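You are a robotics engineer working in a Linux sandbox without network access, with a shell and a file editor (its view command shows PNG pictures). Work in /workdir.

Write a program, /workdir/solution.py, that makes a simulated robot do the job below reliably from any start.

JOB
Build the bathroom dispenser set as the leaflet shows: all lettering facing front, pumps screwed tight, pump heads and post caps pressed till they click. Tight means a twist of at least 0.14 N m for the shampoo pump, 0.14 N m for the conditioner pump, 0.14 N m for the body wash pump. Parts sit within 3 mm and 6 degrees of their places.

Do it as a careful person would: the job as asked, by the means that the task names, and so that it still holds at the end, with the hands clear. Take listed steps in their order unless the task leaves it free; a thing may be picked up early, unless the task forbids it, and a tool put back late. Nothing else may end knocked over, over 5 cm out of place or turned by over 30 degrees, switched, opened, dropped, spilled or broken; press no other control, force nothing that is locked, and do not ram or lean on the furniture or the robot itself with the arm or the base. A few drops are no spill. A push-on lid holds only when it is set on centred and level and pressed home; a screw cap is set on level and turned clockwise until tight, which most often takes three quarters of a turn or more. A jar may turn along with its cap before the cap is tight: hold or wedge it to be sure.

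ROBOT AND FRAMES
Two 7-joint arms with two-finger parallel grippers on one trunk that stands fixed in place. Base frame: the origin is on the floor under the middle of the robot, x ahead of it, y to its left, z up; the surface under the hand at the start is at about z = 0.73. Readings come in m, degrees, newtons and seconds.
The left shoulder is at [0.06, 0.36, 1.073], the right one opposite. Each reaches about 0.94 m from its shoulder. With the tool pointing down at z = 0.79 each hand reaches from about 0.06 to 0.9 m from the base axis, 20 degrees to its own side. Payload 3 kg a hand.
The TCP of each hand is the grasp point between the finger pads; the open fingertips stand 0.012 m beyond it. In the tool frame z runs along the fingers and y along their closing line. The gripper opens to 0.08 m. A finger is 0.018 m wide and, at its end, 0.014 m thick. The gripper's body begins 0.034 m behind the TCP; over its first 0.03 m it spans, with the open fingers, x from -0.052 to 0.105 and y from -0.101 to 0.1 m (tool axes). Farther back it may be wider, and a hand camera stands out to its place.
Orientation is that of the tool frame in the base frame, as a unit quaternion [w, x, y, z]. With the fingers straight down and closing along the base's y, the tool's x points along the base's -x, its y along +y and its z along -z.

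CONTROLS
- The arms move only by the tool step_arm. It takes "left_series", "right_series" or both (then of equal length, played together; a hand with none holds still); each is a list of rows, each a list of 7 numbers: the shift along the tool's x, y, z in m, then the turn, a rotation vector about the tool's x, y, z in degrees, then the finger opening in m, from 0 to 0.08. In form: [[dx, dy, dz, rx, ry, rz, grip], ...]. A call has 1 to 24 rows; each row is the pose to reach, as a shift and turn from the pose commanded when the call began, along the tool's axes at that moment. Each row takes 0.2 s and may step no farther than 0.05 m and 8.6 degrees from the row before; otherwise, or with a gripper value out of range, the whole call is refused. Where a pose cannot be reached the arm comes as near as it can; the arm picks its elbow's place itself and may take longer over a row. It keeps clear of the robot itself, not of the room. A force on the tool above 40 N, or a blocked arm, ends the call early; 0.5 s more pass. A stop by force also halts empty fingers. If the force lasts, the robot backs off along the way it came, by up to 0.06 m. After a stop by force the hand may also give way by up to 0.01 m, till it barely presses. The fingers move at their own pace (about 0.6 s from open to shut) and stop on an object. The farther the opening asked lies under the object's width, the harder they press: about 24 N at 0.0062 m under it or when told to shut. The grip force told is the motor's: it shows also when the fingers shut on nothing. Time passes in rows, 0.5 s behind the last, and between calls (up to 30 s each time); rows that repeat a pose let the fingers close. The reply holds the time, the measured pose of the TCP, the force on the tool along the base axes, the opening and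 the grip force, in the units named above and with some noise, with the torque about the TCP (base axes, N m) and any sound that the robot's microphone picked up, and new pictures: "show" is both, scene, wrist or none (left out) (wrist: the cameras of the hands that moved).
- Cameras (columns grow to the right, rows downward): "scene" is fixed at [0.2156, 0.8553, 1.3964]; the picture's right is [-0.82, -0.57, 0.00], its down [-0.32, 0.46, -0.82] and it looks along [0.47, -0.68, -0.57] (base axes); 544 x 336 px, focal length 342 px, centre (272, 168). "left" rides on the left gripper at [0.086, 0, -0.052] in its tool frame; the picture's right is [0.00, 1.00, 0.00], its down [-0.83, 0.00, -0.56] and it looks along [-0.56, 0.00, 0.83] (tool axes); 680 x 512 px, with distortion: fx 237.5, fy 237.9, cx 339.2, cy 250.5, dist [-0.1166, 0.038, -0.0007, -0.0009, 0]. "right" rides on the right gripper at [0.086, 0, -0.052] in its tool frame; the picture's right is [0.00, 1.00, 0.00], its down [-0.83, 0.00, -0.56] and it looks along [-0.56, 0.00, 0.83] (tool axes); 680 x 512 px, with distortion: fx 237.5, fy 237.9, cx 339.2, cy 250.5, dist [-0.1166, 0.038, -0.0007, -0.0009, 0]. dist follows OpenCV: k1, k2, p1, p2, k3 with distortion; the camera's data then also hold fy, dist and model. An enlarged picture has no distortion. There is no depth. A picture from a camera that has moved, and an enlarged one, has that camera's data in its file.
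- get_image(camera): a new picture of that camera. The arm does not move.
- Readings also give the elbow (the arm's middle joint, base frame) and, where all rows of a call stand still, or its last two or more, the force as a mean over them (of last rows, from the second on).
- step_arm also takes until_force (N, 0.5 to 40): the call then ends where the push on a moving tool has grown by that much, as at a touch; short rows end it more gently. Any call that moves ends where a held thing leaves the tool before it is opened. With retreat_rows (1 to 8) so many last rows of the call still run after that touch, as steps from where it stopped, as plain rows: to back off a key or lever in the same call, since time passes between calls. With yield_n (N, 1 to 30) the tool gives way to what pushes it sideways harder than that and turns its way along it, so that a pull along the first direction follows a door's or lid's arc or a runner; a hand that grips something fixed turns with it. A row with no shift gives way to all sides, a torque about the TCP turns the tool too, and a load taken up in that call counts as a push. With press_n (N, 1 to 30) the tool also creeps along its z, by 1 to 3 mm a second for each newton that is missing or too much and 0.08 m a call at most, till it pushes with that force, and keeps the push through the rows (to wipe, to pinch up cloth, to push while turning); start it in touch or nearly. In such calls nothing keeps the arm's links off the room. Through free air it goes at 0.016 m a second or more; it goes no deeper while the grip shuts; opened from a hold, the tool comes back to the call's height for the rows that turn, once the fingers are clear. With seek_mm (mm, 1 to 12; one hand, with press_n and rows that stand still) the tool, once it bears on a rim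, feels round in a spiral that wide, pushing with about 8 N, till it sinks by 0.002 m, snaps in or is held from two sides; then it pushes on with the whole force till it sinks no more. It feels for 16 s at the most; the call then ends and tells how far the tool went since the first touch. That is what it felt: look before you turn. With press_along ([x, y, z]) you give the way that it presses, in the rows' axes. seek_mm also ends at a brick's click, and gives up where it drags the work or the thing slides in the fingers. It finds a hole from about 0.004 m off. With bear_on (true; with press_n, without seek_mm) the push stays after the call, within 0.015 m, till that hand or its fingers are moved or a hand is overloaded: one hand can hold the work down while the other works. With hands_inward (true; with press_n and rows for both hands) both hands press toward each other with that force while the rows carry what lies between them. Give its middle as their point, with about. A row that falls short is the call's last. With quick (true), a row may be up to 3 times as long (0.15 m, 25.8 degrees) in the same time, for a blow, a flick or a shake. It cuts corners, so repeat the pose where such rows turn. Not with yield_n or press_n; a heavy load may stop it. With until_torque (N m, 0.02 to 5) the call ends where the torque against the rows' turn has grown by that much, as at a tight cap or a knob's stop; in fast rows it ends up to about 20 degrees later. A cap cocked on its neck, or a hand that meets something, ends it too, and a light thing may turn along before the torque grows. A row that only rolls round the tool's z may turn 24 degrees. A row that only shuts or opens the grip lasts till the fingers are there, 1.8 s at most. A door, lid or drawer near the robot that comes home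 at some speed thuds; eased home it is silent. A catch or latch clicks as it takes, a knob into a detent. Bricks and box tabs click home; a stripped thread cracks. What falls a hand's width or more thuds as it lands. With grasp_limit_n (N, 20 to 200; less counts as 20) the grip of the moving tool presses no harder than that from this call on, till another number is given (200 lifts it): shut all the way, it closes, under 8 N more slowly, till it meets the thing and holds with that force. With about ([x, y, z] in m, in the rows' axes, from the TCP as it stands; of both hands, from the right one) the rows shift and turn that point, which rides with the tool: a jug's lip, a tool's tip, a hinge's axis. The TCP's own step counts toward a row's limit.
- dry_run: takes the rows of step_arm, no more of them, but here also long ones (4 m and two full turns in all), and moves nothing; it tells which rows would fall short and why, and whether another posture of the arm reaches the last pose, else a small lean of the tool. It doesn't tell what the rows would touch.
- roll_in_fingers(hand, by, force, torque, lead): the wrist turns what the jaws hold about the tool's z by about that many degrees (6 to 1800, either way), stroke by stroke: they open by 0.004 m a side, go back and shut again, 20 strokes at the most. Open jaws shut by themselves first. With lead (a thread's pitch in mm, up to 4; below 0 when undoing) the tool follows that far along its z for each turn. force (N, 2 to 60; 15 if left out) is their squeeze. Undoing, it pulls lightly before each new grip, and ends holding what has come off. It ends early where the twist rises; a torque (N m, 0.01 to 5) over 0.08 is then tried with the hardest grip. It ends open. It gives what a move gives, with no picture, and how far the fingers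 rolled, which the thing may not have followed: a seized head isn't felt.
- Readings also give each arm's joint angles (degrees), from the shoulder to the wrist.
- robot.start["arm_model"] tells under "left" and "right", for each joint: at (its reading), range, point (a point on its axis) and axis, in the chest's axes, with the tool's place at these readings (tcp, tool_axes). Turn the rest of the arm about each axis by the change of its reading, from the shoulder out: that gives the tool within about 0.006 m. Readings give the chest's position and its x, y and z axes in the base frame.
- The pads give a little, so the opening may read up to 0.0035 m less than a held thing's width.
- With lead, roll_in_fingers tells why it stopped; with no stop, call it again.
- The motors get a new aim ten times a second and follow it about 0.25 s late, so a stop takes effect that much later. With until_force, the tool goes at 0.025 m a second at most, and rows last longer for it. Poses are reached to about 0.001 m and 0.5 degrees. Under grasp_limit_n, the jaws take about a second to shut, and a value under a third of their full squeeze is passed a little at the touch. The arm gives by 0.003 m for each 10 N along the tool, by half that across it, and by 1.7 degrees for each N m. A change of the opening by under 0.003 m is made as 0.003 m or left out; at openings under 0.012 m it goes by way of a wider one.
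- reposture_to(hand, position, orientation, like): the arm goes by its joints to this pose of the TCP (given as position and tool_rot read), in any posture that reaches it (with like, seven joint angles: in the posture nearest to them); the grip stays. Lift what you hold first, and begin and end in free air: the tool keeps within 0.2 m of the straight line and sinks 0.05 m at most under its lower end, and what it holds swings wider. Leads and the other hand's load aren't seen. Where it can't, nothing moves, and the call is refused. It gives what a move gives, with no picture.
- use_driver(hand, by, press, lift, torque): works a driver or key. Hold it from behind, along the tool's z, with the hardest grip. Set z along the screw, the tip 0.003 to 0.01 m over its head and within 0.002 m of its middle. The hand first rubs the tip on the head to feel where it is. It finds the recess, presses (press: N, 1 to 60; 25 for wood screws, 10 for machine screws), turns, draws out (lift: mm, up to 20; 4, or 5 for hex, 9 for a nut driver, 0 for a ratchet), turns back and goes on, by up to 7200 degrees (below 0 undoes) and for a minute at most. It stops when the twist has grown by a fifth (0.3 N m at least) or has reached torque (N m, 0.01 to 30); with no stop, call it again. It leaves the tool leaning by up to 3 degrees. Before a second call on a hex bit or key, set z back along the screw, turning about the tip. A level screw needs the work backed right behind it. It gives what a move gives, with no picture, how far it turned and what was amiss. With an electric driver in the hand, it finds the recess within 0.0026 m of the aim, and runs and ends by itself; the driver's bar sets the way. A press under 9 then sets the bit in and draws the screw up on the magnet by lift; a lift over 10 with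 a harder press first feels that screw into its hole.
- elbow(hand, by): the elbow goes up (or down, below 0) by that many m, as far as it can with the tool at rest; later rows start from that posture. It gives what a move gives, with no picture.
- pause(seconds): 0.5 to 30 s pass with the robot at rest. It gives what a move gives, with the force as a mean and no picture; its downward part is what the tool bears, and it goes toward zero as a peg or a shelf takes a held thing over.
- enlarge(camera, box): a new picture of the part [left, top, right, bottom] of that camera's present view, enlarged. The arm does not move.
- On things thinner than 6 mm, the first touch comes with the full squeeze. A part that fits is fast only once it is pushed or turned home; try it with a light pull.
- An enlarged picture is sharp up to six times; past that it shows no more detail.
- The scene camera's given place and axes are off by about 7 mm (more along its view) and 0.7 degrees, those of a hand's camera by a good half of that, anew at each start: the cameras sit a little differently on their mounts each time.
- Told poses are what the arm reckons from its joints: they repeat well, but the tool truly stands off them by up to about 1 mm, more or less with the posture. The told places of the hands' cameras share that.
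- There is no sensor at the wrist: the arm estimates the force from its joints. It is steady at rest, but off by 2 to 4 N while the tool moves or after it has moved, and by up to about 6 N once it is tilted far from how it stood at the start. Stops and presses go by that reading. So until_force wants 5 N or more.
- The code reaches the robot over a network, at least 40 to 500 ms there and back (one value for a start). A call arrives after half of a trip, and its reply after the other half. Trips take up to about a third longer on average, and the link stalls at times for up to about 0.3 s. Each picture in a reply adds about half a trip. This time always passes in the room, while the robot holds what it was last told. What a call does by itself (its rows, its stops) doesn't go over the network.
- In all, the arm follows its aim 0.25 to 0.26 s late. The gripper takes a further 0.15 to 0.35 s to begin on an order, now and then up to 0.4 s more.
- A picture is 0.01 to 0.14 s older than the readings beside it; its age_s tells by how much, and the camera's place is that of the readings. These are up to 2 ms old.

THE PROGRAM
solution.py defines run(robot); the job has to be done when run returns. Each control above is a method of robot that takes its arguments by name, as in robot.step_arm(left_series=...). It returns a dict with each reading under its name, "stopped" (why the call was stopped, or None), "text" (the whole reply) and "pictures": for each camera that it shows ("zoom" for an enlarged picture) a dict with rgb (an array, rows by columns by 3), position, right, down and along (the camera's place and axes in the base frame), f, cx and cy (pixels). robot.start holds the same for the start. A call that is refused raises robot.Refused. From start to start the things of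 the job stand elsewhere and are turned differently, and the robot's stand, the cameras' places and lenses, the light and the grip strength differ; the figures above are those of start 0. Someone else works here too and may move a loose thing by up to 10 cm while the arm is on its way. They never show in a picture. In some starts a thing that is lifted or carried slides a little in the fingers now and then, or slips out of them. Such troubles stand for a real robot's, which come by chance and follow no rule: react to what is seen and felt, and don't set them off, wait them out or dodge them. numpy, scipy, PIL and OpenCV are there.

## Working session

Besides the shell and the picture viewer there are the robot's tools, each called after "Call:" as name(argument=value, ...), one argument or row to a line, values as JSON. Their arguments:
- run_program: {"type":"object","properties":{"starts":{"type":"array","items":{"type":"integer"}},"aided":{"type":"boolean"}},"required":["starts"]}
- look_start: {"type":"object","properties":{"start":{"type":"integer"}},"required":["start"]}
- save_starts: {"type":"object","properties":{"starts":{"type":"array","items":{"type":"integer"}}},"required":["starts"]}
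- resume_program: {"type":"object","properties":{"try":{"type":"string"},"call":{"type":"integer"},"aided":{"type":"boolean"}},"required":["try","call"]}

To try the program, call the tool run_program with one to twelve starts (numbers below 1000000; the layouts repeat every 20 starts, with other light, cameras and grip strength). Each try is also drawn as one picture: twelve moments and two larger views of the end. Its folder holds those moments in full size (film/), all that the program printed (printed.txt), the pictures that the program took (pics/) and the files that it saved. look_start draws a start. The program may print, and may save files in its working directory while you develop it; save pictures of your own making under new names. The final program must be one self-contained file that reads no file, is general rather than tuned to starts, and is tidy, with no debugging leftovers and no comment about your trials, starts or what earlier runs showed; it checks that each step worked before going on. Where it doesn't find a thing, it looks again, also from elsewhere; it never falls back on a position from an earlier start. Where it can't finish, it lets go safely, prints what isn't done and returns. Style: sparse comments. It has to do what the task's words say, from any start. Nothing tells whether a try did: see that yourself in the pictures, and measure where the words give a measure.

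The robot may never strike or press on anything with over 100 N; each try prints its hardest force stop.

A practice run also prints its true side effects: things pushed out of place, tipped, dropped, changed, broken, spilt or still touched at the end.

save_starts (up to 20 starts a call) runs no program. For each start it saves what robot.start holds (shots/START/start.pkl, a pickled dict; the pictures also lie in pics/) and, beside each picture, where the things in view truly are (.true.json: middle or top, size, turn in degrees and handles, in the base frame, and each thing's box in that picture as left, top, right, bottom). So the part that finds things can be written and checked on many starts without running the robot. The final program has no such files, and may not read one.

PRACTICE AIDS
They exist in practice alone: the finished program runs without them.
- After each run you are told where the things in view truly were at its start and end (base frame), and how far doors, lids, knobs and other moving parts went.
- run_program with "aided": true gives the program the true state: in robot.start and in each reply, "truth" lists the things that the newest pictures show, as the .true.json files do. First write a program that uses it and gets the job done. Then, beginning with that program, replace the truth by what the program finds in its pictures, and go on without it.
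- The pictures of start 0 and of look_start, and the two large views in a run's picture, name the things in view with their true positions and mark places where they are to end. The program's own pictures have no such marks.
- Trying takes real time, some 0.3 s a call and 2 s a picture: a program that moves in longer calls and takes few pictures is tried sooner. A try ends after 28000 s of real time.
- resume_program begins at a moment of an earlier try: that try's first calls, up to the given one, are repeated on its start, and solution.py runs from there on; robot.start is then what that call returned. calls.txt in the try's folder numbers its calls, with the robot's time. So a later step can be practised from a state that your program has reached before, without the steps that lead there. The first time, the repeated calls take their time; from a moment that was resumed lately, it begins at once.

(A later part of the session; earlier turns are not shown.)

```bash
cd /workdir/dev; cat p7_job.py p8_main.py
```

```text
# ---------------------------------------------------------------- the job

ATTEMPTS = 9
TAPS = [mm(radius * np.cos(a), radius * np.sin(a)) for radius, count in ((0.9, 5), (1.6, 9), (2.4, 15))
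        for a in np.arange(count) * 4 * np.pi / count]


def fit_in_hand(part, T, view, others):
    """The pose of a held part that was at T and may have slid, tipped or rolled, and the share of its outline that shows."""
    def merit(pair):
        D = inv(T) @ pair[0]
        return pair[1] - min(0.19, 0.06 * tilt_of(D)) - min(0.13, 0.05 * abs(yaw_of(D)))

    jaws, turn = mm(*view.tool[:3, 3] / MM, closing_yaw(view.tool)), 0.02 * bool(part.outline)
    angles, guesses = range(-12, 13, 3), [(T, 2e-3)]
    rolls = angles if part.outline and view.opening < 0.03 else [0]
    for pitches, yaws, tip, keep in (([0], rolls, 2e-3, 2), (angles, [0], 0.02, 3)):
        slid = [jaws @ mm(z=z, pitch=pitch) @ inv(jaws) @ T @ mm(yaw=yaw)
                for z in np.arange(-22, 6) for pitch in pitches for yaw in yaws]
        guesses += [(G, tip) for _, G in search(part.shape, slid, [view], 0, 1.5, others, keep)]
    fits = [fit(part.shape, G, [view], (1e-4, 7e-4, 2e-3, tip / 3, tip, turn), CLOSE, others, jaws) for G, tip in guesses]
    note('holdfits', None, None, *[f'{s:.2f}/{tilt_of(inv(T) @ G):.1f}/{yaw_of(inv(T) @ G):.1f}' for G, s in fits])
    return max(fits, key=merit)


class Job(Planner):

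    # ---- taking and leaving

    def take(self, part, goal):
        """Looks at the part from close by and grips it in a way that suits goal. Returns the arm."""
        way = self.choose(part, part.pose, goal)
        if way.arm is None:
            raise Trouble(f'the {part.name} is out of reach')
        arm, grasp, part.pose = way.arm, way.grasp, way.start
        note('pick', part, part.pose, arm.side, way.cost, show(grasp.pose), round(arm.roll(part.pose @ grasp.pose)))
        part.tries[arm, grasp] += 1
        arm.opening, tool = grasp.width + OPEN_TO_TAKE, part.pose @ grasp.pose
        self.travel(arm, arm.hover(tool), then=tool)
        part.misses += 1
        self.locate(arm, part)
        flat = apply(part.pose, part.shape.corners())[:, 2].max() < self.level + 6 * MM
        tool = part.pose @ grasp.pose
        if arm.feel(tool @ frame(-0.025 * EZ), raised(tool, 3 * MM * flat)):
            raise Trouble(f'the fingers met something on the way to the {part.name}')
        if flat:
            for down in (1, 3, 5):
                if self.bears(arm, raised(tool, -down * MM), [raised(tool, (1.5 - down) * MM)]):
                    break
            arm.play([arm.pose] * 3)
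            note('flat', None, None, np.round((arm.pose - tool)[:3, 3] / MM, 1), np.round(arm.force, 1))
        arm.grip(0)
        note('gripped', None, None, arm.width * 1000, arm.squeeze)
        if not -0.004 < arm.width - grasp.width < 0.002:
            raise Trouble(f'the {part.name} was not gripped')
        arm.load, arm.held = part, inv(grasp.pose) if flat else inv(arm.pose) @ part.pose
        arm.source, part.lost_at, part.misses = (part.pose, part.rack, part.seated), None, 0
        return arm

    def pick(self, part, goal):
        arm = self.take(part, goal)
        lift = part.depth + 10 if part.seated or self.fallen(part) else part.draw
        part.rack, part.seated = None, False
        arm.go(raised(arm.aim, lift * MM), step=0.02)
        return arm

    def let_go(self, arm):
        """Opens the fingers and draws back."""
        part, arm.load = arm.load, None
        part.pose = arm.pose @ arm.held
        arm.grip(arm.width + OPEN_TO_LEAVE + MM)
        arm.go(arm.hover(arm.aim))

    def check_hold(self, arm):
        """Looks how the part lies in the fingers: as it did, or slid and tipped."""
        part, T = arm.load, arm.pose @ arm.held
        view, others = arm.look(apply(T, part.shape.corners(0.012))), self.solids()[1:]
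        note('HOLD', part, T, view, others, arm.pose)
        found, share = fit_in_hand(part, T, view, others)
        note('sight', part, found, share, 'hold', show(inv(T) @ found))
        if share < 0.4:
            raise Trouble(f'the {part.name} does not lie in the fingers as it should')
        arm.held = inv(arm.pose) @ found

    def leaving_pose(self, arm, goal):
        """Of the poses that are the same as goal to the held part, the best one to leave it in."""
        part = arm.load
        grasp = Grasp(0, inv(arm.held), arm.width)
        cost, T = self.easiest(arm, part, goal, grasp, part.depth + 12, OPEN_TO_LEAVE, self.solids())
        if not np.isfinite(cost):
            raise Trouble(f'the {part.name} cannot be left there as it is held')
        return T

    def set_down(self, arm, goal, slot=False):
        """Leaves the held part at goal, on the table or in a slot."""
        part = arm.load
        over = raised(goal, (max(part.draw, part.depth) + 5) * MM)
        self.travel(arm, over @ inv(arm.held), part.low, goal @ inv(arm.held))
        if part is not self.stand:
            with contextlib.suppress(Trouble):
                self.check_hold(arm)
        over, tool = over @ inv(arm.held), goal @ inv(arm.held)
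        if arm.feel(raised(over, -0.003), raised(tool, 0.01 if slot else 0.004), force=8 + max(0, -arm.force[2])):
            down = not slot and arm.pose[2, 3] < tool[2, 3] + 0.012
        else:
            down = self.lower(arm, tool, 10, 3) if slot else not arm.play([tool] * 4)
        if not down:
            arm.go(over)
            raise Trouble(f'something is in the way of the {part.name}')
        self.let_go(arm)
        part.pose = goal

    def shift(self, part, goal):
        """Sets the part down elsewhere on the table."""
        arm = self.pick(part, goal)
        self.set_down(arm, self.leaving_pose(arm, goal))
        self.locate(arm, part)
        part.tries.clear()

    def set_up_stand(self):
        aside, spot = self.bottles_in_the_way()
        for bottle in aside:
            self.find_front(bottle)
            self.shift(bottle, self.stopover(bottle, spot @ bottle.goal, (spot, self.stand.pose)))
        if spot is not self.stand.pose:
            self.shift(self.stand, spot)

    # ---- putting a part in

    def check_stand(self, arm, part):
        """Looks where the stand is, and the part that takes this one."""
        self.move_stand(self.sight(arm, self.stand, (2e-3, 2e-3, 1e-3, 0, 0, 0.01), (0, 16), 0.72, 0.5)[0])
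        if part.host:
            part.host.pose = self.sight(arm, part.host, (1e-3, 1e-3, 0, 0, 0, 0), (0, 3), 0.5, 0.4)[0]

    def bears(self, arm, T, poses=()):
        """Goes by the poses to T. Returns whether something keeps the hand from getting down there."""
        if arm.play([*poses, T, T, T]):
            raise Trouble(f'the {arm.side} hand met too much force')
        note('bears', None, None, np.round((arm.pose[:3, 3] - T[:3, 3]) / MM, 1), np.round(arm.force, 1), len(poses))
        return arm.pose[2, 3] - T[2, 3] > 1.4 * MM

    def lower(self, arm, seat, height, snug):
        """Lowers the held part by light steps, and taps round for the way in where it lands on a rim."""
        for up in np.linspace(height, 0, int(np.ceil(height / 2.6)) + 1)[1:]:
            T = raised(seat, up * MM)
            if self.bears(arm, T):
                if arm.pose[2, 3] - seat[2, 3] < snug * MM:
                    break
                T = raised(T, arm.pose[2, 3] - T[2, 3] - 2.8 * MM)
                for tap in TAPS:
                    if not self.bears(arm, tap @ T, [raised(P, 4.2 * MM) for P in (arm.aim, arm.aim, tap @ T, tap @ T)]):
                        seat = tap @ seat
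                        break
                else:
                    return False
        return True

    def insert(self, arm, part, twist):
        """Brings the held part over its place, looks and lowers it with its ends turned by twist (mm).
        Returns whether it went in."""
        goal = self.leaving_pose(arm, self.place_of(part))
        spin, over = inv(self.place_of(part)) @ goal, raised(goal, (part.depth - part.drop + 12) * MM) @ inv(arm.held)
        beside = [arm.within_reach(frame(self.stand.pose[:3, :3] @ (0, way * part.aside * MM, up)) @ over)
                  for up in (0.0, 0.04, 0.09) for way in (-1, 1)]
        free = [T for T in beside if part.aside and self.is_free(arm, T, 0.012)]
        self.travel(arm, min(free or [over], key=lambda T: 5 * T[2, 3] + apart(T, arm.aim)[0]), part.low)
        self.check_hold(arm)
        self.check_stand(arm, part)
        if tilt_of(arm.pose @ arm.held) > 5:
            self.leaving_pose(arm, self.place_of(part))
        spin = spun(spin, 0.0 if part.proud else np.degrees(twist * MM / part.shape.bounds[1][0]))
        place = self.place_of(part) @ spin @ inv(arm.held)
        over = raised(place, (part.depth - part.drop + 12) * MM)
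        height = (part.rim or part.depth) - part.drop + 2.5
        if free:
            self.move(arm, over, low=True)
        if arm.feel(raised(over, -0.006), raised(place, height * MM)):
            return False
        inside = self.lower(arm, raised(place, part.proud * MM), height - part.proud, max(1.8, part.snug - part.drop))
        if inside and part.drop:
            arm.play([arm.pose] * 3)
        return inside

    def withdraw(self, arm):
        """Tries the held part with a light pull and draws it out of its place unless it is fast. Returns whether it came."""
        part, start = arm.load, arm.pose
        arm.play([start] * 3)
        if arm.feel(raised(start, 0.01), step=0.002):
            arm.go(start)
            return False
        over = raised(self.place_of(part), (part.depth - part.drop + 12) * MM) @ inv(arm.held)
        arm.feel(raised(arm.aim, max(0, over[2, 3] - arm.aim[2, 3])))
        return True

    def press(self, arm):
        """Pushes down till it clicks. Returns whether it did, or at least holds against a pull."""
        for _ in range(9):
            if 'snap' in arm.sounds or arm.force[2] > 30:
                break
            arm.play([raised(arm.aim, -3 * MM)] * 3)
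            note('pressed', None, None, f'{arm.pose[2, 3] / MM:.1f}', np.round(arm.force, 1), arm.sounds)
        arm.play([arm.pose] * 4)
        return 'snap' in arm.sounds or not self.withdraw(arm)

    def free_turn(self, arm, T, way):
        """How far the hand can turn from T: clockwise for way 1, back for -1."""
        solids = self.solids(*self.pumps)
        for angle in range(8, 320, 8):
            P = T @ mm(yaw=way * angle)
            if abs(arm.roll(T) - way * angle) > 146 or self.gaps(arm.balls(), P, solids).min() < MM:
                return angle - 8
        return 312

    def regrip(self, arm, T):
        """Lets go of the collar and takes it anew at T, with the hand turned back."""
        arm.grip(arm.width + 7 * MM)
        back = raised(T, 0.016) @ mm(yaw=-self.free_turn(arm, raised(T, 0.016), -1))
        arm.go(raised(arm.aim, 0.016), back, raised(back, -0.016))
        arm.grip(0)

    def screw(self, arm, part):
        """Turns the pump till the twist stops the hand three times running. Returns whether it did."""
        arm.play([raised(arm.pose, -2.5 * MM)] * 2)
        arm.load, part.pose = None, arm.pose @ arm.held
        home = (self.stand.pose @ part.goal)[2, 3]
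        stops, turned = 0, 0.0
        for _ in range(16):
            room = self.free_turn(arm, arm.aim, 1)
            if room < (48 if turned else 16):
                self.regrip(arm, frame(part.pose[:3, 3] + 15 * MM * EZ, arm.aim[:3, :3]))
                room = self.free_turn(arm, arm.aim, 1)
            start = arm.aim
            strokes = [start @ mm(z=a * LEAD / 360, yaw=a) for a in range(8, room + 1, 8)]
            stopped = arm.play(strokes + strokes[-1:], until_torque=0.3)
            angle = arm.roll(start) - arm.roll(arm.pose)
            turned += angle
            part.pose[2, 3] = max(home, part.pose[2, 3] - angle * LEAD / 360 * MM)
            stops = 0 if not stopped else stops + 1 if angle < 45 else 1
            note('turned', None, None, turned, f'{arm.pose[2, 3] / MM:.1f}', np.round(arm.force, 1), stops)
            if stops == 3 or turned > 1500:
                break
        arm.load, arm.held = part, inv(arm.pose) @ part.pose
        return stops == 3

    def set_upright(self, arm, plate, side, extra):
        """Pushes a plate upright, and extra mm on, with the shut fingertips; side is 1 if it leans to the rear, else -1."""
        contact, height = (mm(9, 0, 5), 28) if side > 0 else (mm(-9, 0, 12), 25)

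        def tips(y, z):
            return self.stand.pose @ plate.goal @ mm(0, side * y, height + z, 90, -33) @ DOWN @ inv(contact)

        arm.grip(0)
        self.travel(arm, tips(10, 12), then=tips(10, 0))
        arm.feel(tips(10, 0), tips(2 - extra, 0), step=0.002)
        arm.go(tips(7, 0), tips(7, 12), step=0.005)
        arm.go(arm.hover(arm.aim))
        arm.opening = 0.08

    def inspect_plate(self, arm, plate):
        """How a plate leans in its slot, seen from steeply above; None if it is not there."""
        place = self.stand.pose @ plate.goal
        poses = [T for distance in (0.24, 0.28, 0.32) for T in self.viewpoints(arm, place[:3, 3], distance, 15)
                 if apply(inv(place), arm.eye(T))[1] < -0.01]
        if poses:
            self.travel(arm, min(poses, key=lambda T: T[2, 3] + apart(T, arm.aim)[1] / 3000))
        self.check_stand(arm, plate)
        place = self.stand.pose @ plate.goal
        top = overhang(arm.look(apply(place, PLATE.corners(0.005))), place)
        note('overhang', plate, None, top, np.round(apply(inv(place), arm.eye(arm.pose)) / MM), true_of(plate, place))
        return None if top is None else frame(0.0036 * EZ, rot(-EX * np.arctan2(top, 24.4))) @ mm(z=-3.6)

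    def inspect(self, arm, part):
        """How the part sits against its place, seen from here or else from other sides; None if it is not there."""
        if part in self.plates:
            return self.inspect_plate(arm, part)
        place, been = self.stand.pose @ part.goal, [arm.aim]
        spread = (2e-3, 2e-3, 2e-3, 0, 0, 0.05 * bool(part.outline))
        while True:
            view, others = arm.look(apply(place, part.shape.corners(0.005))), self.solids(part)[1:]
            fits = [fit(part.shape, raised(place, z * MM), [view], spread, CLOSE, others) for z in (0, 4, 8)]
            T, share = max(fits, key=lambda pair: pair[1] - 20 * (pair[0][2, 3] - place[2, 3]))
            note('sight', part, T, share, 'placed', show(inv(place) @ T), *[f'{s:.2f}' for G, s in fits])
            if share > 0.45:
                return inv(place) @ T
            poses = [P for P in self.viewpoints(arm, apply(place, part.shape.bounds[0]), 0.2, 0)
                     if all(apart(P, B)[1] > 25 for B in been)]
            if len(been) == 3 or not poses:
                return None
            been.append(min(poses, key=lambda P: arm.eye(P) @ place[:3, 1]))
            self.travel(arm, been[-1])

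    def confirm(self, arm, part):
        """Looks whether the part sits in its place, and sets a leaning plate upright."""
        D = self.inspect(arm, part)
        for extra in (0.5, 1.5, 0.0, 2.5):
            if part in self.plates and D is not None and tilt_of(D) > 4.5:
                self.set_upright(arm, part, np.sign(D[1, 2]), extra)
                D = self.inspect(arm, part)
        if D is None:
            part.lose(self.place_of(part)[:3, 3])
        else:
            part.pose, part.unchecked, part.lost_at = self.stand.pose @ part.goal @ D, False, None
            part.done = np.linalg.norm(D[:3, 3]) < 3 * MM and apart(D, frame())[1] < 6
        if not part.done:
            raise Trouble(f'the {part.name} does not sit in its place')

    def seek(self, part):
        """Looks closely at a small part that may have tumbled: where the survey has it, else where it went astray."""
        if part.falls and (part.tries and part.loose() or part.lost_at is not None):
            spots = [] if part.pose is None else [apply(part.pose, part.grasps[0].pose[:3, 3] * EZ)]
            if part.lost_at is not None:
                spots.append(np.append(part.lost_at, self.level + 0.025))
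                near = [P[:3, 3] for P, _, _ in self.haunts(part) if np.linalg.norm(P[:2, 3] - part.lost_at) < 0.1]
                spots += [P for P in near[-1:] if P[2] > self.level + 0.05]
            for spot in spots:
                self.examine(part, spot)
                if part.pose is not None:
                    break
        if part.pose is None:
            raise Trouble(f'the {part.name} was not found')

    def fetch(self, part):
        """Picks the part up to suit its place, by way of the table if one grasp will not do. Returns the arm."""
        for other in self.in_the_way(part):
            self.shift(other, self.stopover(other, self.place_of(other), [part.pose]))
        for _ in range(7):
            if part in self.plates or not self.fallen(part):
                self.find_front(part)
            stop = self.righting(part) if self.fallen(part) else None
            if stop is None:
                break
            self.shift(part, stop)
        else:
            raise Trouble(f'the {part.name} could not be stood up')
        goal = self.place_of(part)
        cost = self.choose(part, part.pose, goal).cost
        if part.lies and not part.seated and cost > 2:
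            detour, T = self.best_stop(part, self.spots_between(part, goal, 0.06), lambda _: [goal])
            if detour < cost:
                self.shift(part, T)
        return self.pick(part, goal)

    def fasten(self, arm, part):
        return self.screw(arm, part) if isinstance(part, Pump) else not part.proud or self.press(arm)

    def put_in(self, part):
        """Brings the part to its place, fastens it and lets go. Returns the arm."""
        arm = self.take(part, part.pose) if part.seated and part.proud else self.fetch(part)
        for twist in (0, 1, -1):
            arm.sounds = ''
            part.seated = part.seated or self.insert(arm, part, twist) or not self.withdraw(arm)
            if part.seated and part in self.pumps and tilt_of(arm.pose) < 170:
                self.let_go(arm)
                arm = self.take(part, part.pose)
            if part.seated and self.fasten(arm, part):
                part.unchecked = True
                self.let_go(arm)
                return arm
            part.seated = part.seated and not self.withdraw(arm)
        raise Trouble(f'the {part.name} did not go in')

    def install(self, part):
        """Puts the part in, unless it is in already and only has to be checked."""
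        self.seek(part)
        place = self.place_of(part)
        if part.unchecked:
            self.find_front(part)
            part.unchecked = any(apart(part.pose, T)[1] < 30 for T in twins(place, part.symmetry))
        if part.unchecked:
            arm = max(self.arms, key=lambda arm: min(8, len(self.viewpoints(arm, place[:3, 3], 0.24, 15))) - arm.parked())
        else:
            arm = self.put_in(part)
        self.confirm(arm, part)

    # ---- after trouble

    def get_clear(self, arm):
        """Parks the hand, and by the arm's joints where a straight way fails."""
        try:
            self.park(arm)
        except Trouble:
            with contextlib.suppress(Trouble):
                if arm.feel(self.clearing(arm, arm.aim), step=0.012, force=15):
                    return
            arm.reposture(arm.home)

    def put_back(self, arm):
        part, (pose, rack, seated) = arm.load, arm.source
        if rack is self.plate_rack:
            off_slot = apply(inv(rack.pose), pose[:3, 3])[1]
            pose = frame(-off_slot * (abs(off_slot) > 2.5 * MM) * rack.pose[:3, 1]) @ pose
        if not part.low:
            self.get_clear(arm)
        self.set_down(arm, pose, bool(rack or seated))
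        part.rack, part.seated = rack, seated

    def back_off(self, arm):
        """Frees the hand and parks it. A part that is in its place stays there; any other goes back."""
        part = arm.load
        if part in self.parts and not part.seated:
            if np.linalg.norm((arm.pose @ arm.held - self.place_of(part))[:2, 3]) < 0.008:
                part.seated = not self.withdraw(arm)
        if part and part.seated:
            self.let_go(arm)
        elif part:
            self.put_back(arm)
        elif not arm.parked():
            if arm.squeeze > 4:
                arm.grip(arm.width + OPEN_TO_LEAVE)
            with contextlib.suppress(Trouble):
                arm.feel(arm.hover(arm.aim), step=0.012, force=15)
        self.get_clear(arm)

    def abandon(self, arm):
        """Lowers what the hand still holds onto the freest part of the table."""
        part = arm.load
        spots = [mm(x, arm.sign * y, self.level / MM) for x in range(440, 701, 40) for y in range(0, 401, 40)]
        spot = spots[self.free_spots(part, spots, 0.03).argmax()]
        self.travel(arm, frame(spot[:3, 3] + 0.15 * EZ, arm.aim[:3, :3]))
        arm.feel(raised(arm.aim, -0.14), force=8 + max(0, -arm.force[2]))
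        self.let_go(arm)

    # ---- the whole

    def persist(self, step, *args):
        """Takes the step; after any trouble backs off, looks round and tries anew."""
        for left in range(ATTEMPTS - 1, -1, -1):
            try:
                if self.stale:
                    for arm in sorted(self.arms, key=Arm.parked) if self.surveys else ():
                        self.back_off(arm)
                    self.look_round()
                return step(*args)
            except (Trouble, self.robot.Refused) as trouble:
                print(f'Trouble: {trouble}.')
                self.stale = True
                if not left:
                    raise

    def build(self):
        self.persist(self.set_up_stand)
        for part in self.parts:
            self.persist(self.install, part)
        for plate in self.plates[::2]:
            plate.unchecked = True
            self.persist(self.install, plate)

    def finish(self):
        """Leaves the hands empty and clear."""
        for arm in sorted(self.arms, key=Arm.parked) * 2:
            with contextlib.suppress(Trouble, self.robot.Refused):
                self.back_off(arm)
            with contextlib.suppress(Trouble, self.robot.Refused):
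                if arm.load:
                    self.abandon(arm)


def run(robot):
    job = Job(robot)
    try:
        job.build()
    except Exception as error:
        print(f'Giving up: {error}.')
    job.finish()
    left = [part.name for part in job.parts if not part.done]
    print(f'Not done: {", ".join(left)}.' if left else 'Done: the set is built.')
```

```bash
cd /workdir/dev; cat hook.py x10.py x21.py build.sh; cat t76.py t80.py t81.py
```

```text
# ---- dev hooks
import pickle, time, os, glob
_n=[0]; _calls=[0]; TAG=['']; TRUTH={}; ROBOT=[None]; T0=time.process_time()
_look=Arm.look
def _look2(self,*a,**k):
    v=_look(self,*a,**k); _n[0]+=1
    v.name=f'v{_n[0]:03d}'
    pickle.dump(dict(pic=dict(v.pic_raw,rgb=None),tcp=v.tool[:3,3],opening=v.opening,mount=self.lens.mount,error=self.lens.error.copy(),table=self.lens.table,side=self.side,tag=TAG[0],call=_calls[0],joints=self.joints),open(v.name+'.pkl','wb'))
    return v
Arm.look=_look2
_vi=View.__init__
def _vi2(self,pic,*a,**k):
    _vi(self,pic,*a,**k); self.pic_raw={k:v for k,v in pic.items() if k!='rgb'}
View.__init__=_vi2
class Spy:
    def __init__(s,r): s.r=r; s.start=r.start; s.Refused=r.Refused; s.t=0; s.took(r.start); ROBOT[0]=s
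    def took(s,r):
        s.t=r.get('time_s',s.t)
        if r.get('truth'):
            new=r['truth']; s.seen=new
            tcps=[np.array(r[k+'_position']) for k in('left','right') if k+'_position' in r]
            s.tcps=tcps or s.__dict__.get('tcps',[])
            for k,t in enumerate(new):
                key=t['name']+str(sum(q['name']==t['name'] for q in new[:k])) if t['name']!='post cap' or sum(q['name']=='post cap' for q in new)==2 else None
                old=TRUTH.get(key); TRUTH[key]=t; t['far']=min([np.linalg.norm(p-t['centre']) for p in s.tcps]+[1])>.075
                if key and old and t['far'] and old['far']:
                    d=np.linalg.norm(np.array(t['centre'])-old['centre'])
                    if d>0.004 or abs(wrap(t['yaw']-old['yaw']))>6 or abs(t['tilt']-old['tilt'])>6: print(f"MOVED t{s.t:.0f} {t['name']} by {d*1000:.0f} {old['centre']} y{old['yaw']} -> {t['centre']} y{t['yaw']} tilt {t['tilt']}")
    def __getattr__(s,n):
        f=getattr(s.r,n)
        def g(**k):
            r=f(**k); _calls[0]+=1; s.took(r)
            extra={a:b for a,b in r.items() if a not in('text','pictures','truth','time_s','stopped') and not a.startswith(('left_','right_','chest')) and 'joints allow' not in a}
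            extra={a:b for a,b in extra.items() if not a.startswith(('stopped','stops so far'))}
            if n!='enlarge' and (r.get('stopped') or extra or n not in('step_arm','pause')): print(f'      #{_calls[0]} {n}',{a:b for a,b in k.items() if 'series' not in a and n!='reposture_to'},'stopped:',str(r.get('stopped')).split('; the commanded')[0].replace('the force on the tool changed by as much as was asked','touch'),extra)
            return r
        return g
def show(T): return f"({T[0,3]*1000:.1f} {T[1,3]*1000:.1f} {T[2,3]*1000:.1f} y{yaw_of(T):.1f} t{tilt_of(T):.1f})"
def true_of(thing,T):
    name={'stand':'dispenser stand'}.get(thing.name,'post cap' if 'cap' in thing.name else thing.name)
    c=[t for t in ROBOT[0].__dict__.get('seen',[]) if t['name']==name]
    if not c: return ''
    m=apply(T,thing.shape.bounds[0]*(1,1,1)); t=min(c,key=lambda t:np.linalg.norm(np.array(t['centre'])-m))
    if name.endswith('head'): m=apply(T,np.array([0,-.0119,.0102]))
    d=(m-t['centre'])*1000
    return f" | err {d[0]:.1f} {d[1]:.1f} {d[2]:.1f} y{wrap(yaw_of(T)-t['yaw'],thing.outline or 1e-6):.1f} truetilt {t['tilt']}"
def note(what,thing=None,T=None,*more):
    if what=='HOLD':
        names={id(v):k for k,v in globals().items() if isinstance(v,Shape)}
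        return pickle.dump(dict(name=thing.name,T=T,others=[(names[id(s)],O) for s,O in more[1] if id(s) in names],truth=ROBOT[0].__dict__.get('seen')),open(f'hold_{_n[0]}.pkl','wb'))
    print(f'  #{_calls[0]} v{_n[0]} t{ROBOT[0].t:.0f} c{time.process_time()-T0:.0f}',what,thing.name if thing else '',show(T) if T is not None else '',*[f'{m:.3f}' if isinstance(m,(float,np.floating)) else m for m in more],true_of(thing,T) if T is not None and what in('sight','found') or what.startswith('cal') else '',flush=True)
def save_state(J,tag):
    S=dict(things={t.name:(t.pose,t.done,t.fronts,t.rack and t.rack.name,t.seated) for t in J.things},extra={t.name:(t.lost_at,t.unchecked,t.berth and t.berth[1],len(t.tries)) for t in J.things},top={k:getattr(J,k) for k in('table','table_size','leaflet','level')},
      arms=[({k:v for k,v in a.__dict__.items() if k not in('robot','reply','lens','fingers','load','source','lost')},a.lens.__dict__,a.load and a.load.name) for a in J.arms],call=_calls[0])
    pickle.dump(S,open(f'state_{_calls[0]}.pkl','wb')); print(f'== state {_calls[0]} {tag}')
def load_state(robot,path):
    S=pickle.load(open(path,'rb')); arms=[]
    for d,l,load in S['arms']:
        a=Arm.__new__(Arm); a.__dict__.update(d); a.robot=robot; a.lens=Lens(l['mount']); a.lens.__dict__.update(l); a.fingers=True; a.calibrated=True; a.source=a.lost=None; a.elbow_out=d.get('elbow_out',False); a.home=mm(430,a.sign*540,1090)@DOWN; a.sounds=''; a.span=a.width; a.load=load; arms.append(a)
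    it=iter(arms); init=Arm.__init__; new=Arm.__new__
    G=globals(); real=G['Arm']; G['Arm']=lambda r,s:next(it)
    J=Job(robot); G['Arm']=real
    for t in J.things:
        t.pose,t.done,t.fronts,*r=S['things'][t.name]; t.fronts=[mm(yaw=f) if np.ndim(f)==0 else f for f in t.fronts]; t.seated=r[1] if len(r)>1 else t.done; t.rack=next((q for q in J.things if r and q.name==r[0]),None)
    for t in J.things:
        if 'extra' in S:
            t.lost_at,t.unchecked,b,n=S['extra'][t.name]; t.berth=b is not None and (J.pump_rack if t in J.pumps else J.plate_rack,b)
            if n and not t.done: t.tries[0]=1
        elif t in J.pumps+J.plates:
            S0=pickle.load(open(min(glob.glob(os.path.dirname(path)+'/state_*.pkl'),key=lambda f:int(f.split('_')[-1][:-4])),'rb'))['things']; r=J.pump_rack if t in J.pumps else J.plate_rack
            if S0[t.name][0] is not None: t.berth=(r,inv(S0[r.name][0])@S0[t.name][0])
    for a in arms: a.load=next((t for t in J.things if t.name==a.load),None)
    J.__dict__.update(S['top']); J.furnish(); J.stale=False; J.surveys=1; _calls[0]=S['call']
    return J
_install=Job.install
def _install2(self,part):
    save_state(self,'before '+part.name); return _install(self,part)
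Job.install=_install2
import builtins
_log=open('log.txt','w')
def print(*a,**k):
    builtins.print(*a,file=_log,flush=True)
    if str(a[0]).startswith(('Trouble','GAVE','NOT','MOVED','Not','Done')): builtins.print(f'#{_calls[0]}',*[str(x)[:150] for x in a])
def rest(J):
    for part in J.parts:
        if not part.done: J.persist(J.install,part)
    for plate in J.plates[::2]:
        plate.unchecked=True; J.persist(J.install,plate)
def run(robot):
    robot=Spy(robot)
    J=robot.job=load_state(robot,RESUME) if RESUME else Job(robot)
    try: rest(J) if RESUME else J.build()
    except (Trouble,robot.Refused) as t: print('GAVE UP',t); save_state(J,'gave up')
    J.finish()
    print('NOT PLACED',[p.name for p in J.parts if not p.done])
FAULTS={}
_play=Arm.play
def _play2(self,poses,**o):
    part=self.load
    if not(part and part.name in FAULTS and len(poses)>11 and not o and FAULTS.get('armed')): return _play(self,poses,**o)
    k=int(FAULTS.pop(part.name)*(len(poses)-4)); first=max(0,k-12)
    if first: _play(self,poses[:first])
    chunk=poses[first:k+2]+[poses[k+1]]*2; rows=self.rows(chunk)
    for r in rows[max(0,k-first-1):]: r[6]=min(.08,self.width+.008)
    print('MOVED INJECT',part.name,k,len(poses),show(chunk[-1]@self.held))
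    self.note(self.robot.step_arm(**{self.side+'_series':rows})); self.resync()
    _play(self,[self.aim]*5)
    return 'injected'
Arm.play=_play2
_insert=Job.insert
def _insert2(self,arm,part,twist):
    FAULTS['armed']=True
    try: return _insert(self,arm,part,twist)
    finally: FAULTS['armed']=False
Job.insert=_insert2
_take=Bench.take_stock
def _take2(self,things):
    if any(t.tries for t in things):
        save_state(self,'stock')
        pickle.dump(dict(things=[t.name for t in things],views=[v.name for v in self.views],tries={t.name:len(t.tries) for t in self.things},dropped={t.name:t.lost_at for t in self.things},truth=TRUTH,seen=ROBOT[0].seen),open(f'stock_{_calls[0]}.pkl','wb'))
    return _take(self,things)
Bench.take_stock=_take2
def run(robot):
    robot=Spy(robot)
    J=robot.job=load_state(robot,RESUME) if RESUME else Job(robot)
    rng=np.random.default_rng(int(robot.start['left_position'][0]*1e4+robot.start['pictures']['left']['rgb'].sum()) if not RESUME else 1)
    small=J.caps+J.pumps+J.heads
    for p in J.plates+[small[rng.integers(len(small))]]: FAULTS[p.name]=rng.uniform(.05,1)
    if not RESUME: J.persist(J.set_up_stand)
    for part in J.parts:
        if not part.done and (not part.host or part.host.done):
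            try: J.persist(J.install,part)
            except (Trouble,robot.Refused) as t:
                print('GAVE UP',part.name,t); save_state(J,'gave up'); J.finish(); part.tries.clear()
    J.finish()
    print('NOT PLACED',[p.name for p in J.parts if not p.done])
ATTEMPTS=5
#!/bin/bash
# usage: build.sh [extra files...]   (no extras = production)
cd /workdir/dev
cat p[0-9]*_*.py "$@" > ../solution.py
python3 -m pyflakes ../solution.py 2>/dev/null | head
python3 -c "import ast;ast.parse(open('/workdir/solution.py').read())" && wc -l ../solution.py
# whole dry jobs: normal / random layouts; fallen bottles
from t74 import *
import t58,t64
def whole(J,s):
    t0=time.time(); J.__class__=Dry; J.out=[]; J.level=J.stand.pose[2,3]; J.part=None
    try: J.set_up_stand()
    except Trouble: J.out.append('FAIL(stand)')
    for p in J.parts:
        J.part=p; n=len(J.out)
        try: J.fetch(p)
        except Trouble: J.out.append(f'FAIL({p.name})')
        if len(J.out)==n+1 and J.out[-1].startswith('[put') and 'NOROUTE' not in J.out[-1]: J.out[-1]=J.out[-1].split()[1]
        p.pose=J.stand.pose@p.goal; p.seated=True; p.rack=None
    print(s,*J.out,round(time.time()-t0),flush=True)
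for s in (map(int,sys.argv[3:]) if sys.argv[2]=="l" else range(int(sys.argv[2]),int(sys.argv[3]))):
    if sys.argv[1]=='normal': whole(truejob(s),s)
    elif sys.argv[1]=='random': whole(t58.randomjob(s),s)
    else:
        k,J,b=t64.fall(s); J.__class__=Dry; J.out=[]; J.part=b; t0=time.time(); first=show(b.pose)
        try: J.fetch(b)
        except Trouble: J.out.append('FAIL')
        print(s,k,first,*J.out,round(time.time()-t0),flush=True)
# regression of the first survey
from dv import *
import dv
C=[]
dv.note=lambda w,th=None,T=None,*m: C.append((th,T,*m)) if w=='cand' else None
for run in sorted(glob.glob('/workdir/runs/*')):
    n=int(os.path.basename(run)[:3]); s=int(run.split('start')[1])
    if n<int(sys.argv[1]) or n>int(sys.argv[2]) or not os.path.exists(run+'/v017.pkl') or pickle.load(open(run+'/v001.pkl','rb'))['call']>10: continue
    sts=sorted(glob.glob(run+'/state_*.pkl'),key=lambda f:int(f.split('_')[-1][:-4]))
    if not sts: continue
    t0=time.time()
    J=load_state(dv._R(),sts[0]); L={a.side:a.lens for a in J.arms}
    V=views(run,nums=range(1,13)); box=V[0].rgb.shape,V[0].f
    V=[v for v in V if abs(v.f-box[1])<1 and v.tool[2,3]>1.05]
    for v in V: v.lens=L[v.side]
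    J.views=V; J.table=J.leaflet=None
    for t in J.things: t.pose=None; t.seated=t.done=False; t.fronts=[frame()]
    for p in J.pumps: p.rack=J.pump_rack
    for p in J.plates: p.rack=J.plate_rack
    C.clear(); J.take_stock([J.pump_rack,J.stand]); J.pump_rack.pose=None
    J.take_stock([t for t in J.things if t.loose() and t is not J.stand])
    W=tworld(s); out=[]
    keys={J.pump_rack:['prack'],J.stand:['stand'],J.plate_rack:['nrack'],J.bar:['bar'],**{c:['cap0','cap1'] for c in J.caps}}
    for k,l in (('bottle',J.bottles),('head',J.heads),('pump',J.pumps),('plate',J.plates)):
        for i,t in enumerate(l): keys[t]=[f'{k}{i}']
    for th,ks in keys.items():
        Ts=[W[k][1] for k in ks]
        if th is J.plate_rack: Ts=[W[f'plate{i}'][1]@mm(z=-4) for i in range(3)]
        if th is J.pump_rack: Ts=[W[f'pump{i}'][1]@mm(z=-100) for i in range(3)]
        if th.pose is None: out.append(ks[0]+' NONE'); continue
        T=min(Ts,key=lambda T:apart(T,th.pose)[0]); d=apart(T,th.pose)[0]*1000; a=wrap(yaw_of(th.pose)-yaw_of(T),(180 if th is J.stand else th.outline) or 1e-6)
        cs=[c for c in C if c[0] is th and c[1] is not None]
        good=[c[2]+c[3]-c[4] for c in cs if min(apart(c[1],Q)[0] for Q in Ts)<.006]; bad=[c[2]+c[3]-c[4] for c in cs if min(apart(c[1],Q)[0] for Q in Ts)>=.02]
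        if d>3 or abs(a)>4: out.append(f'{ks[0]} BAD {d:.1f} {a:.1f}')
        elif cs and (max(good)<1.35 or max(good)-max(bad,default=0)<.25): out.append(f'{ks[0]} {max(good):.2f}/{max(bad,default=0):.2f}')
    print(os.path.basename(run),len(V),', '.join(out),round(time.time()-t0,1),flush=True)
# replay of the searches for dropped parts
from dv import *
import dv
def tcheck(part,T,TR):
    name='post cap' if 'cap' in part.name else part.name
    c=[t for t in TR if t['name']==name]
    if not c: return 'no truth',None
    if T is None: return 'NONE',c[0]
    m=apply(T,np.array([0,-.0119,.0102]) if name.endswith('head') else part.shape.bounds[0]); t=min(c,key=lambda t:np.linalg.norm(m-t['centre']))
    d=np.linalg.norm(m-t['centre'])*1000; tl=min(abs(tilt_of(T)-t['tilt']),abs(180-tilt_of(T)-t['tilt']) if 'plate' in name else 999)
    return f"{'BAD ' if d>4 or tl>8 else ''}{d:.1f} t{tilt_of(T):.0f}/{t['tilt']} y{wrap(yaw_of(T)-t['yaw'],180):.0f}",t
C=[]
dv.note=lambda w,th=None,T=None,*m: C.append((th,T,*m)) if w=='cand' else None
def cases(pat):
    for f in sorted(glob.glob(f'/workdir/runs/{pat}*/stock_*.pkl'),key=lambda f:(os.path.dirname(f),int(f.split('_')[-1][:-4]))):
        S=pickle.load(open(f,'rb')); run=os.path.dirname(f); call=int(f.split('_')[-1][:-4])
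        yield S,run,call
def load(S,run,call):
    J=state(os.path.basename(run),call); L={a.side:a.lens for a in J.arms}
    J.views=views(run,nums=[int(v[1:]) for v in S['views']])
    for v in J.views: v.lens=L[v.side]
    for t in J.things:
        if S['tries'][t.name]: t.tries[0]=1
        t.lost_at=S['dropped'][t.name]
    return J
if __name__=='__main__':
  seen=set()
  for S,run,call in cases(sys.argv[1]):
    if sys.argv[2:] and sys.argv[2] not in('far','near') and str(call) not in sys.argv[2].split(','): continue
    if sys.argv[2:] and sys.argv[2]==('far' if len(S['views'])<5 else 'near'): continue
    names=[n for n in S['things'] if S['tries'][n]]
    TR=[t for k,t in S['truth'].items() if k]
    key=(run,len(S['views'])<5,tuple(names),str([t['centre'] for t in TR if t['name'] in names]))
    if len(S['views'])>5 and key in seen: continue
    seen.add(key)
    J=load(S,run,call); t0=time.time()
    L=[t for t in J.things if t.name in names]
    for p in L: p.pose=None
    C.clear(); J.take_stock(L)
    for p in L:
        r,t=tcheck(p,p.pose,TR)
        cs=[f"{'H' if c[4]<0 else ''}{c[2]:.2f}+{c[3]:.2f}-{max(c[4],0):.2f}{'*' if 'BAD' not in tcheck(p,c[1],TR)[0] else ''}" for c in sorted([c for c in C if c[0] is p and c[1] is not None],key=lambda c:-(c[2]+c[3]-c[4]+(c[4]<0)*9))[:5]]
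        print(os.path.basename(run)[-2:],call,len(J.views),p.name[:4]+p.name[-5:],r,t and (t['centre'],t['tilt']),' '.join(cs),round(time.time()-t0),flush=True)
```

```bash
cd /workdir/dev; (time python3 t80.py 46 46) 2>&1 | tail -15; (time python3 t76.py normal 0 3) 2>&1 | tail -8
```

```text
046_start44 10  23.7
046_start46 10 nrack BAD 4.6 -0.0, plate0 BAD 4.6 -0.0, plate1 BAD 4.0 -0.0, plate2 BAD 4.2 -0.0 18.9
046_start50 10  18.1
046_start55 10 head2 BAD 2.6 -5.2 18.6
046_start56 10 head0 BAD 1.3 -5.3 19.5
046_start57 10 cap0 1.35/0.00, head2 BAD 3.3 -1.0 19.9
046_start59 10 head2 BAD 1.9 -4.1 19.3

real	2m19.576s
user	2m29.694s
sys	0m3.334s
0 [stand l0.5 15/15 t0 @640,40] l0.0 l0.0 l0.4 l0.0 r0.9 r0.6 r0.5 r0.1 r0.2 r0.2 r0.1 r0.0 l0.7 l0.0 l0.0 63
1 [stand r0.5 15/15 t0 @520,-60] l0.0 l0.0 l0.1 l0.0 r0.0 r0.6 r0.0 r0.0 r0.0 r0.8 r0.0 r0.0 r0.1 l1.1C l0.0 11
2 [stand l0.5 15/15 t0 @600,40] l0.0 l0.0 l0.1 l0.0 l0.0 r0.0 r0.0 r0.0 r0.0 r0.0 r0.0 l0.2 l0.2 l0.0 l0.9 10

real	1m24.894s
user	1m24.869s
sys	0m0.072s
```

```bash
cd /workdir/dev; (time timeout 500 python3 t81.py 048 near) 2>&1 | tail -40
```

```text
61 445 3 body head 0.9 t90/90 y-2 ([0.375, -0.239, 0.739], 90) 0.63+0.71-0.03* 0.63+0.57-0.03 0.63+0.37-0.03* 0.41+0.36-0.00 5
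61 544 3 shamplate 0.6 t0/0 y0 ([0.396, 0.173, 0.744], 0) H0.50+0.28-0.00 0.64+0.92-0.00* 3
61 715 3 shamplate 1.0 t0/0 y-1 ([0.397, 0.173, 0.744], 0) H0.50+0.33-0.00 0.73+0.87-0.00* 3
61 805 3 bodyplate BAD 3.7 t16/0 y-0 ([0.451, 0.286, 0.744], 0) H0.50+0.00-0.00 0.52+0.79-0.15 0.41+0.68-0.00* 9
61 857 3 bodyplate 0.7 t90/90 y0 ([0.579, 0.389, 0.732], 90) 0.77+0.91-0.00* 0.82+0.42-0.00 4
61 966 3 condplate 0.6 t0/0 y-0 ([0.405, 0.093, 0.744], 0) H0.50+0.00-0.00 0.73+0.89-0.00* 3
62 211 3 leftt cap 0.9 t0/0 y84 ([0.501, -0.211, 0.739], 0) 0.78+0.87-0.00* 0.78+0.66-0.03 0.78+0.65-0.03 3
62 257 3 leftt cap 0.9 t0/0 y52 ([0.537, -0.117, 0.739], 0) 0.81+0.89-0.00* 1
62 557 3 shamplate 1.1 t89/90 y0 ([0.516, 0.43, 0.744], 90) H0.50+0.52-0.00 0.89+0.95-0.20* 0.96+0.67-0.15 0.65+0.57-0.00 14
62 649 3 bodyplate 0.8 t90/90 y-0 ([0.519, 0.131, 0.732], 90) 0.90+0.90-0.00* 0.91+0.46-0.00 4
62 731 3 bodyplate 0.6 t0/0 y0 ([0.474, 0.174, 0.744], 0) 0.76+0.84-0.00* 3
62 807 3 condplate NONE ([0.489, 0.351, 0.756], 0)  2
62 818 3 condplate BAD 7.8 t0/0 y1 ([0.489, 0.351, 0.756], 0) H0.50+0.60-0.00 0.48+0.61-0.15 8
62 872 3 condplate NONE ([0.489, 0.351, 0.756], 0)  2
62 883 3 condplate BAD 7.8 t0/0 y-0 ([0.489, 0.351, 0.756], 0) H0.50+0.69-0.00 3
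63 860 3 shamplate 0.6 t90/90 y-0 ([0.661, -0.025, 0.732], 90) H0.50+0.00-0.00 0.74+0.94-0.00* 0.92+0.46-0.00 4
63 1022 3 bodyplate 0.7 t0/0 y-0 ([0.638, 0.101, 0.744], 0) 0.65+0.80-0.00* 3
63 1166 3 condplate 0.7 t90/90 y-0 ([0.555, 0.11, 0.732], 90) H0.50+0.00-0.00 0.68+0.88-0.00* 0.95+0.36-0.00 4
65 391 3 sham head 1.6 t180/180 y1 ([0.577, -0.135, 0.74], 180) 0.84+0.86-0.03* 0.84+0.70-0.03 0.84+0.65-0.03 0.70+0.55-0.00 5
65 428 3 sham head 1.0 t180/180 y0 ([0.577, -0.135, 0.74], 180) 0.79+0.90-0.03* 0.79+0.71-0.03 0.79+0.67-0.03 0.70+0.57-0.00 5
65 465 3 sham head 1.3 t180/180 y1 ([0.577, -0.135, 0.74], 180) 0.84+0.85-0.03* 0.84+0.70-0.03 0.84+0.67-0.03 0.68+0.50-0.00 5
65 505 3 sham head 0.9 t180/180 y-1 ([0.577, -0.135, 0.74], 180) 0.75+0.77-0.03* 0.75+0.69-0.03 0.75+0.65-0.03 0.69+0.57-0.00 0.65+0.52-0.03 9
65 638 3 shamplate 1.0 t0/0 y-0 ([0.438, 0.275, 0.744], 0) H0.50+0.31-0.00 0.68+0.90-0.00* 3
65 727 3 bodyplate 1.9 t90/90 y2 ([0.498, 0.002, 0.732], 90) H0.50+0.00-0.00 0.91+0.79-0.00* 0.95+0.42-0.00 0.52+0.32-0.00 4
65 785 3 bodyplate 1.1 t90/90 y0 ([0.421, -0.211, 0.732], 90) 0.60+0.87-0.00* 0.61+0.36-0.00 3
65 881 3 condplate BAD 8.4 t30/90 y2 ([0.392, 0.194, 0.744], 90) H0.50+0.58-0.00 0.91+0.75-0.15 0.81+0.88-0.20* 0.78+0.37-0.00 13
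67 401 3 body pump 0.6 t0/0 y-30 ([0.781, -0.339, 0.806], 0) H0.50+0.77-0.00* 0
67 484 3 body pump 0.6 t0/0 y-25 ([0.781, -0.339, 0.806], 0) H0.50+0.78-0.00* 0
67 567 3 body pump 0.2 t0/0 y-26 ([0.781, -0.339, 0.806], 0) H0.50+0.77-0.00* 0
67 650 3 body pump 0.4 t0/0 y-29 ([0.781, -0.339, 0.806], 0) H0.50+0.78-0.00* 0
67 874 3 shamplate 0.6 t0/0 y-0 ([0.748, 0.184, 0.744], 0) 0.78+0.91-0.00* 3
67 989 3 bodyplate 1.1 t0/0 y-0 ([0.504, 0.25, 0.744], 0) H0.50+0.00-0.00 0.80+0.88-0.00* 3

real	2m16.288s
user	2m21.725s
sys	0m5.666s
```

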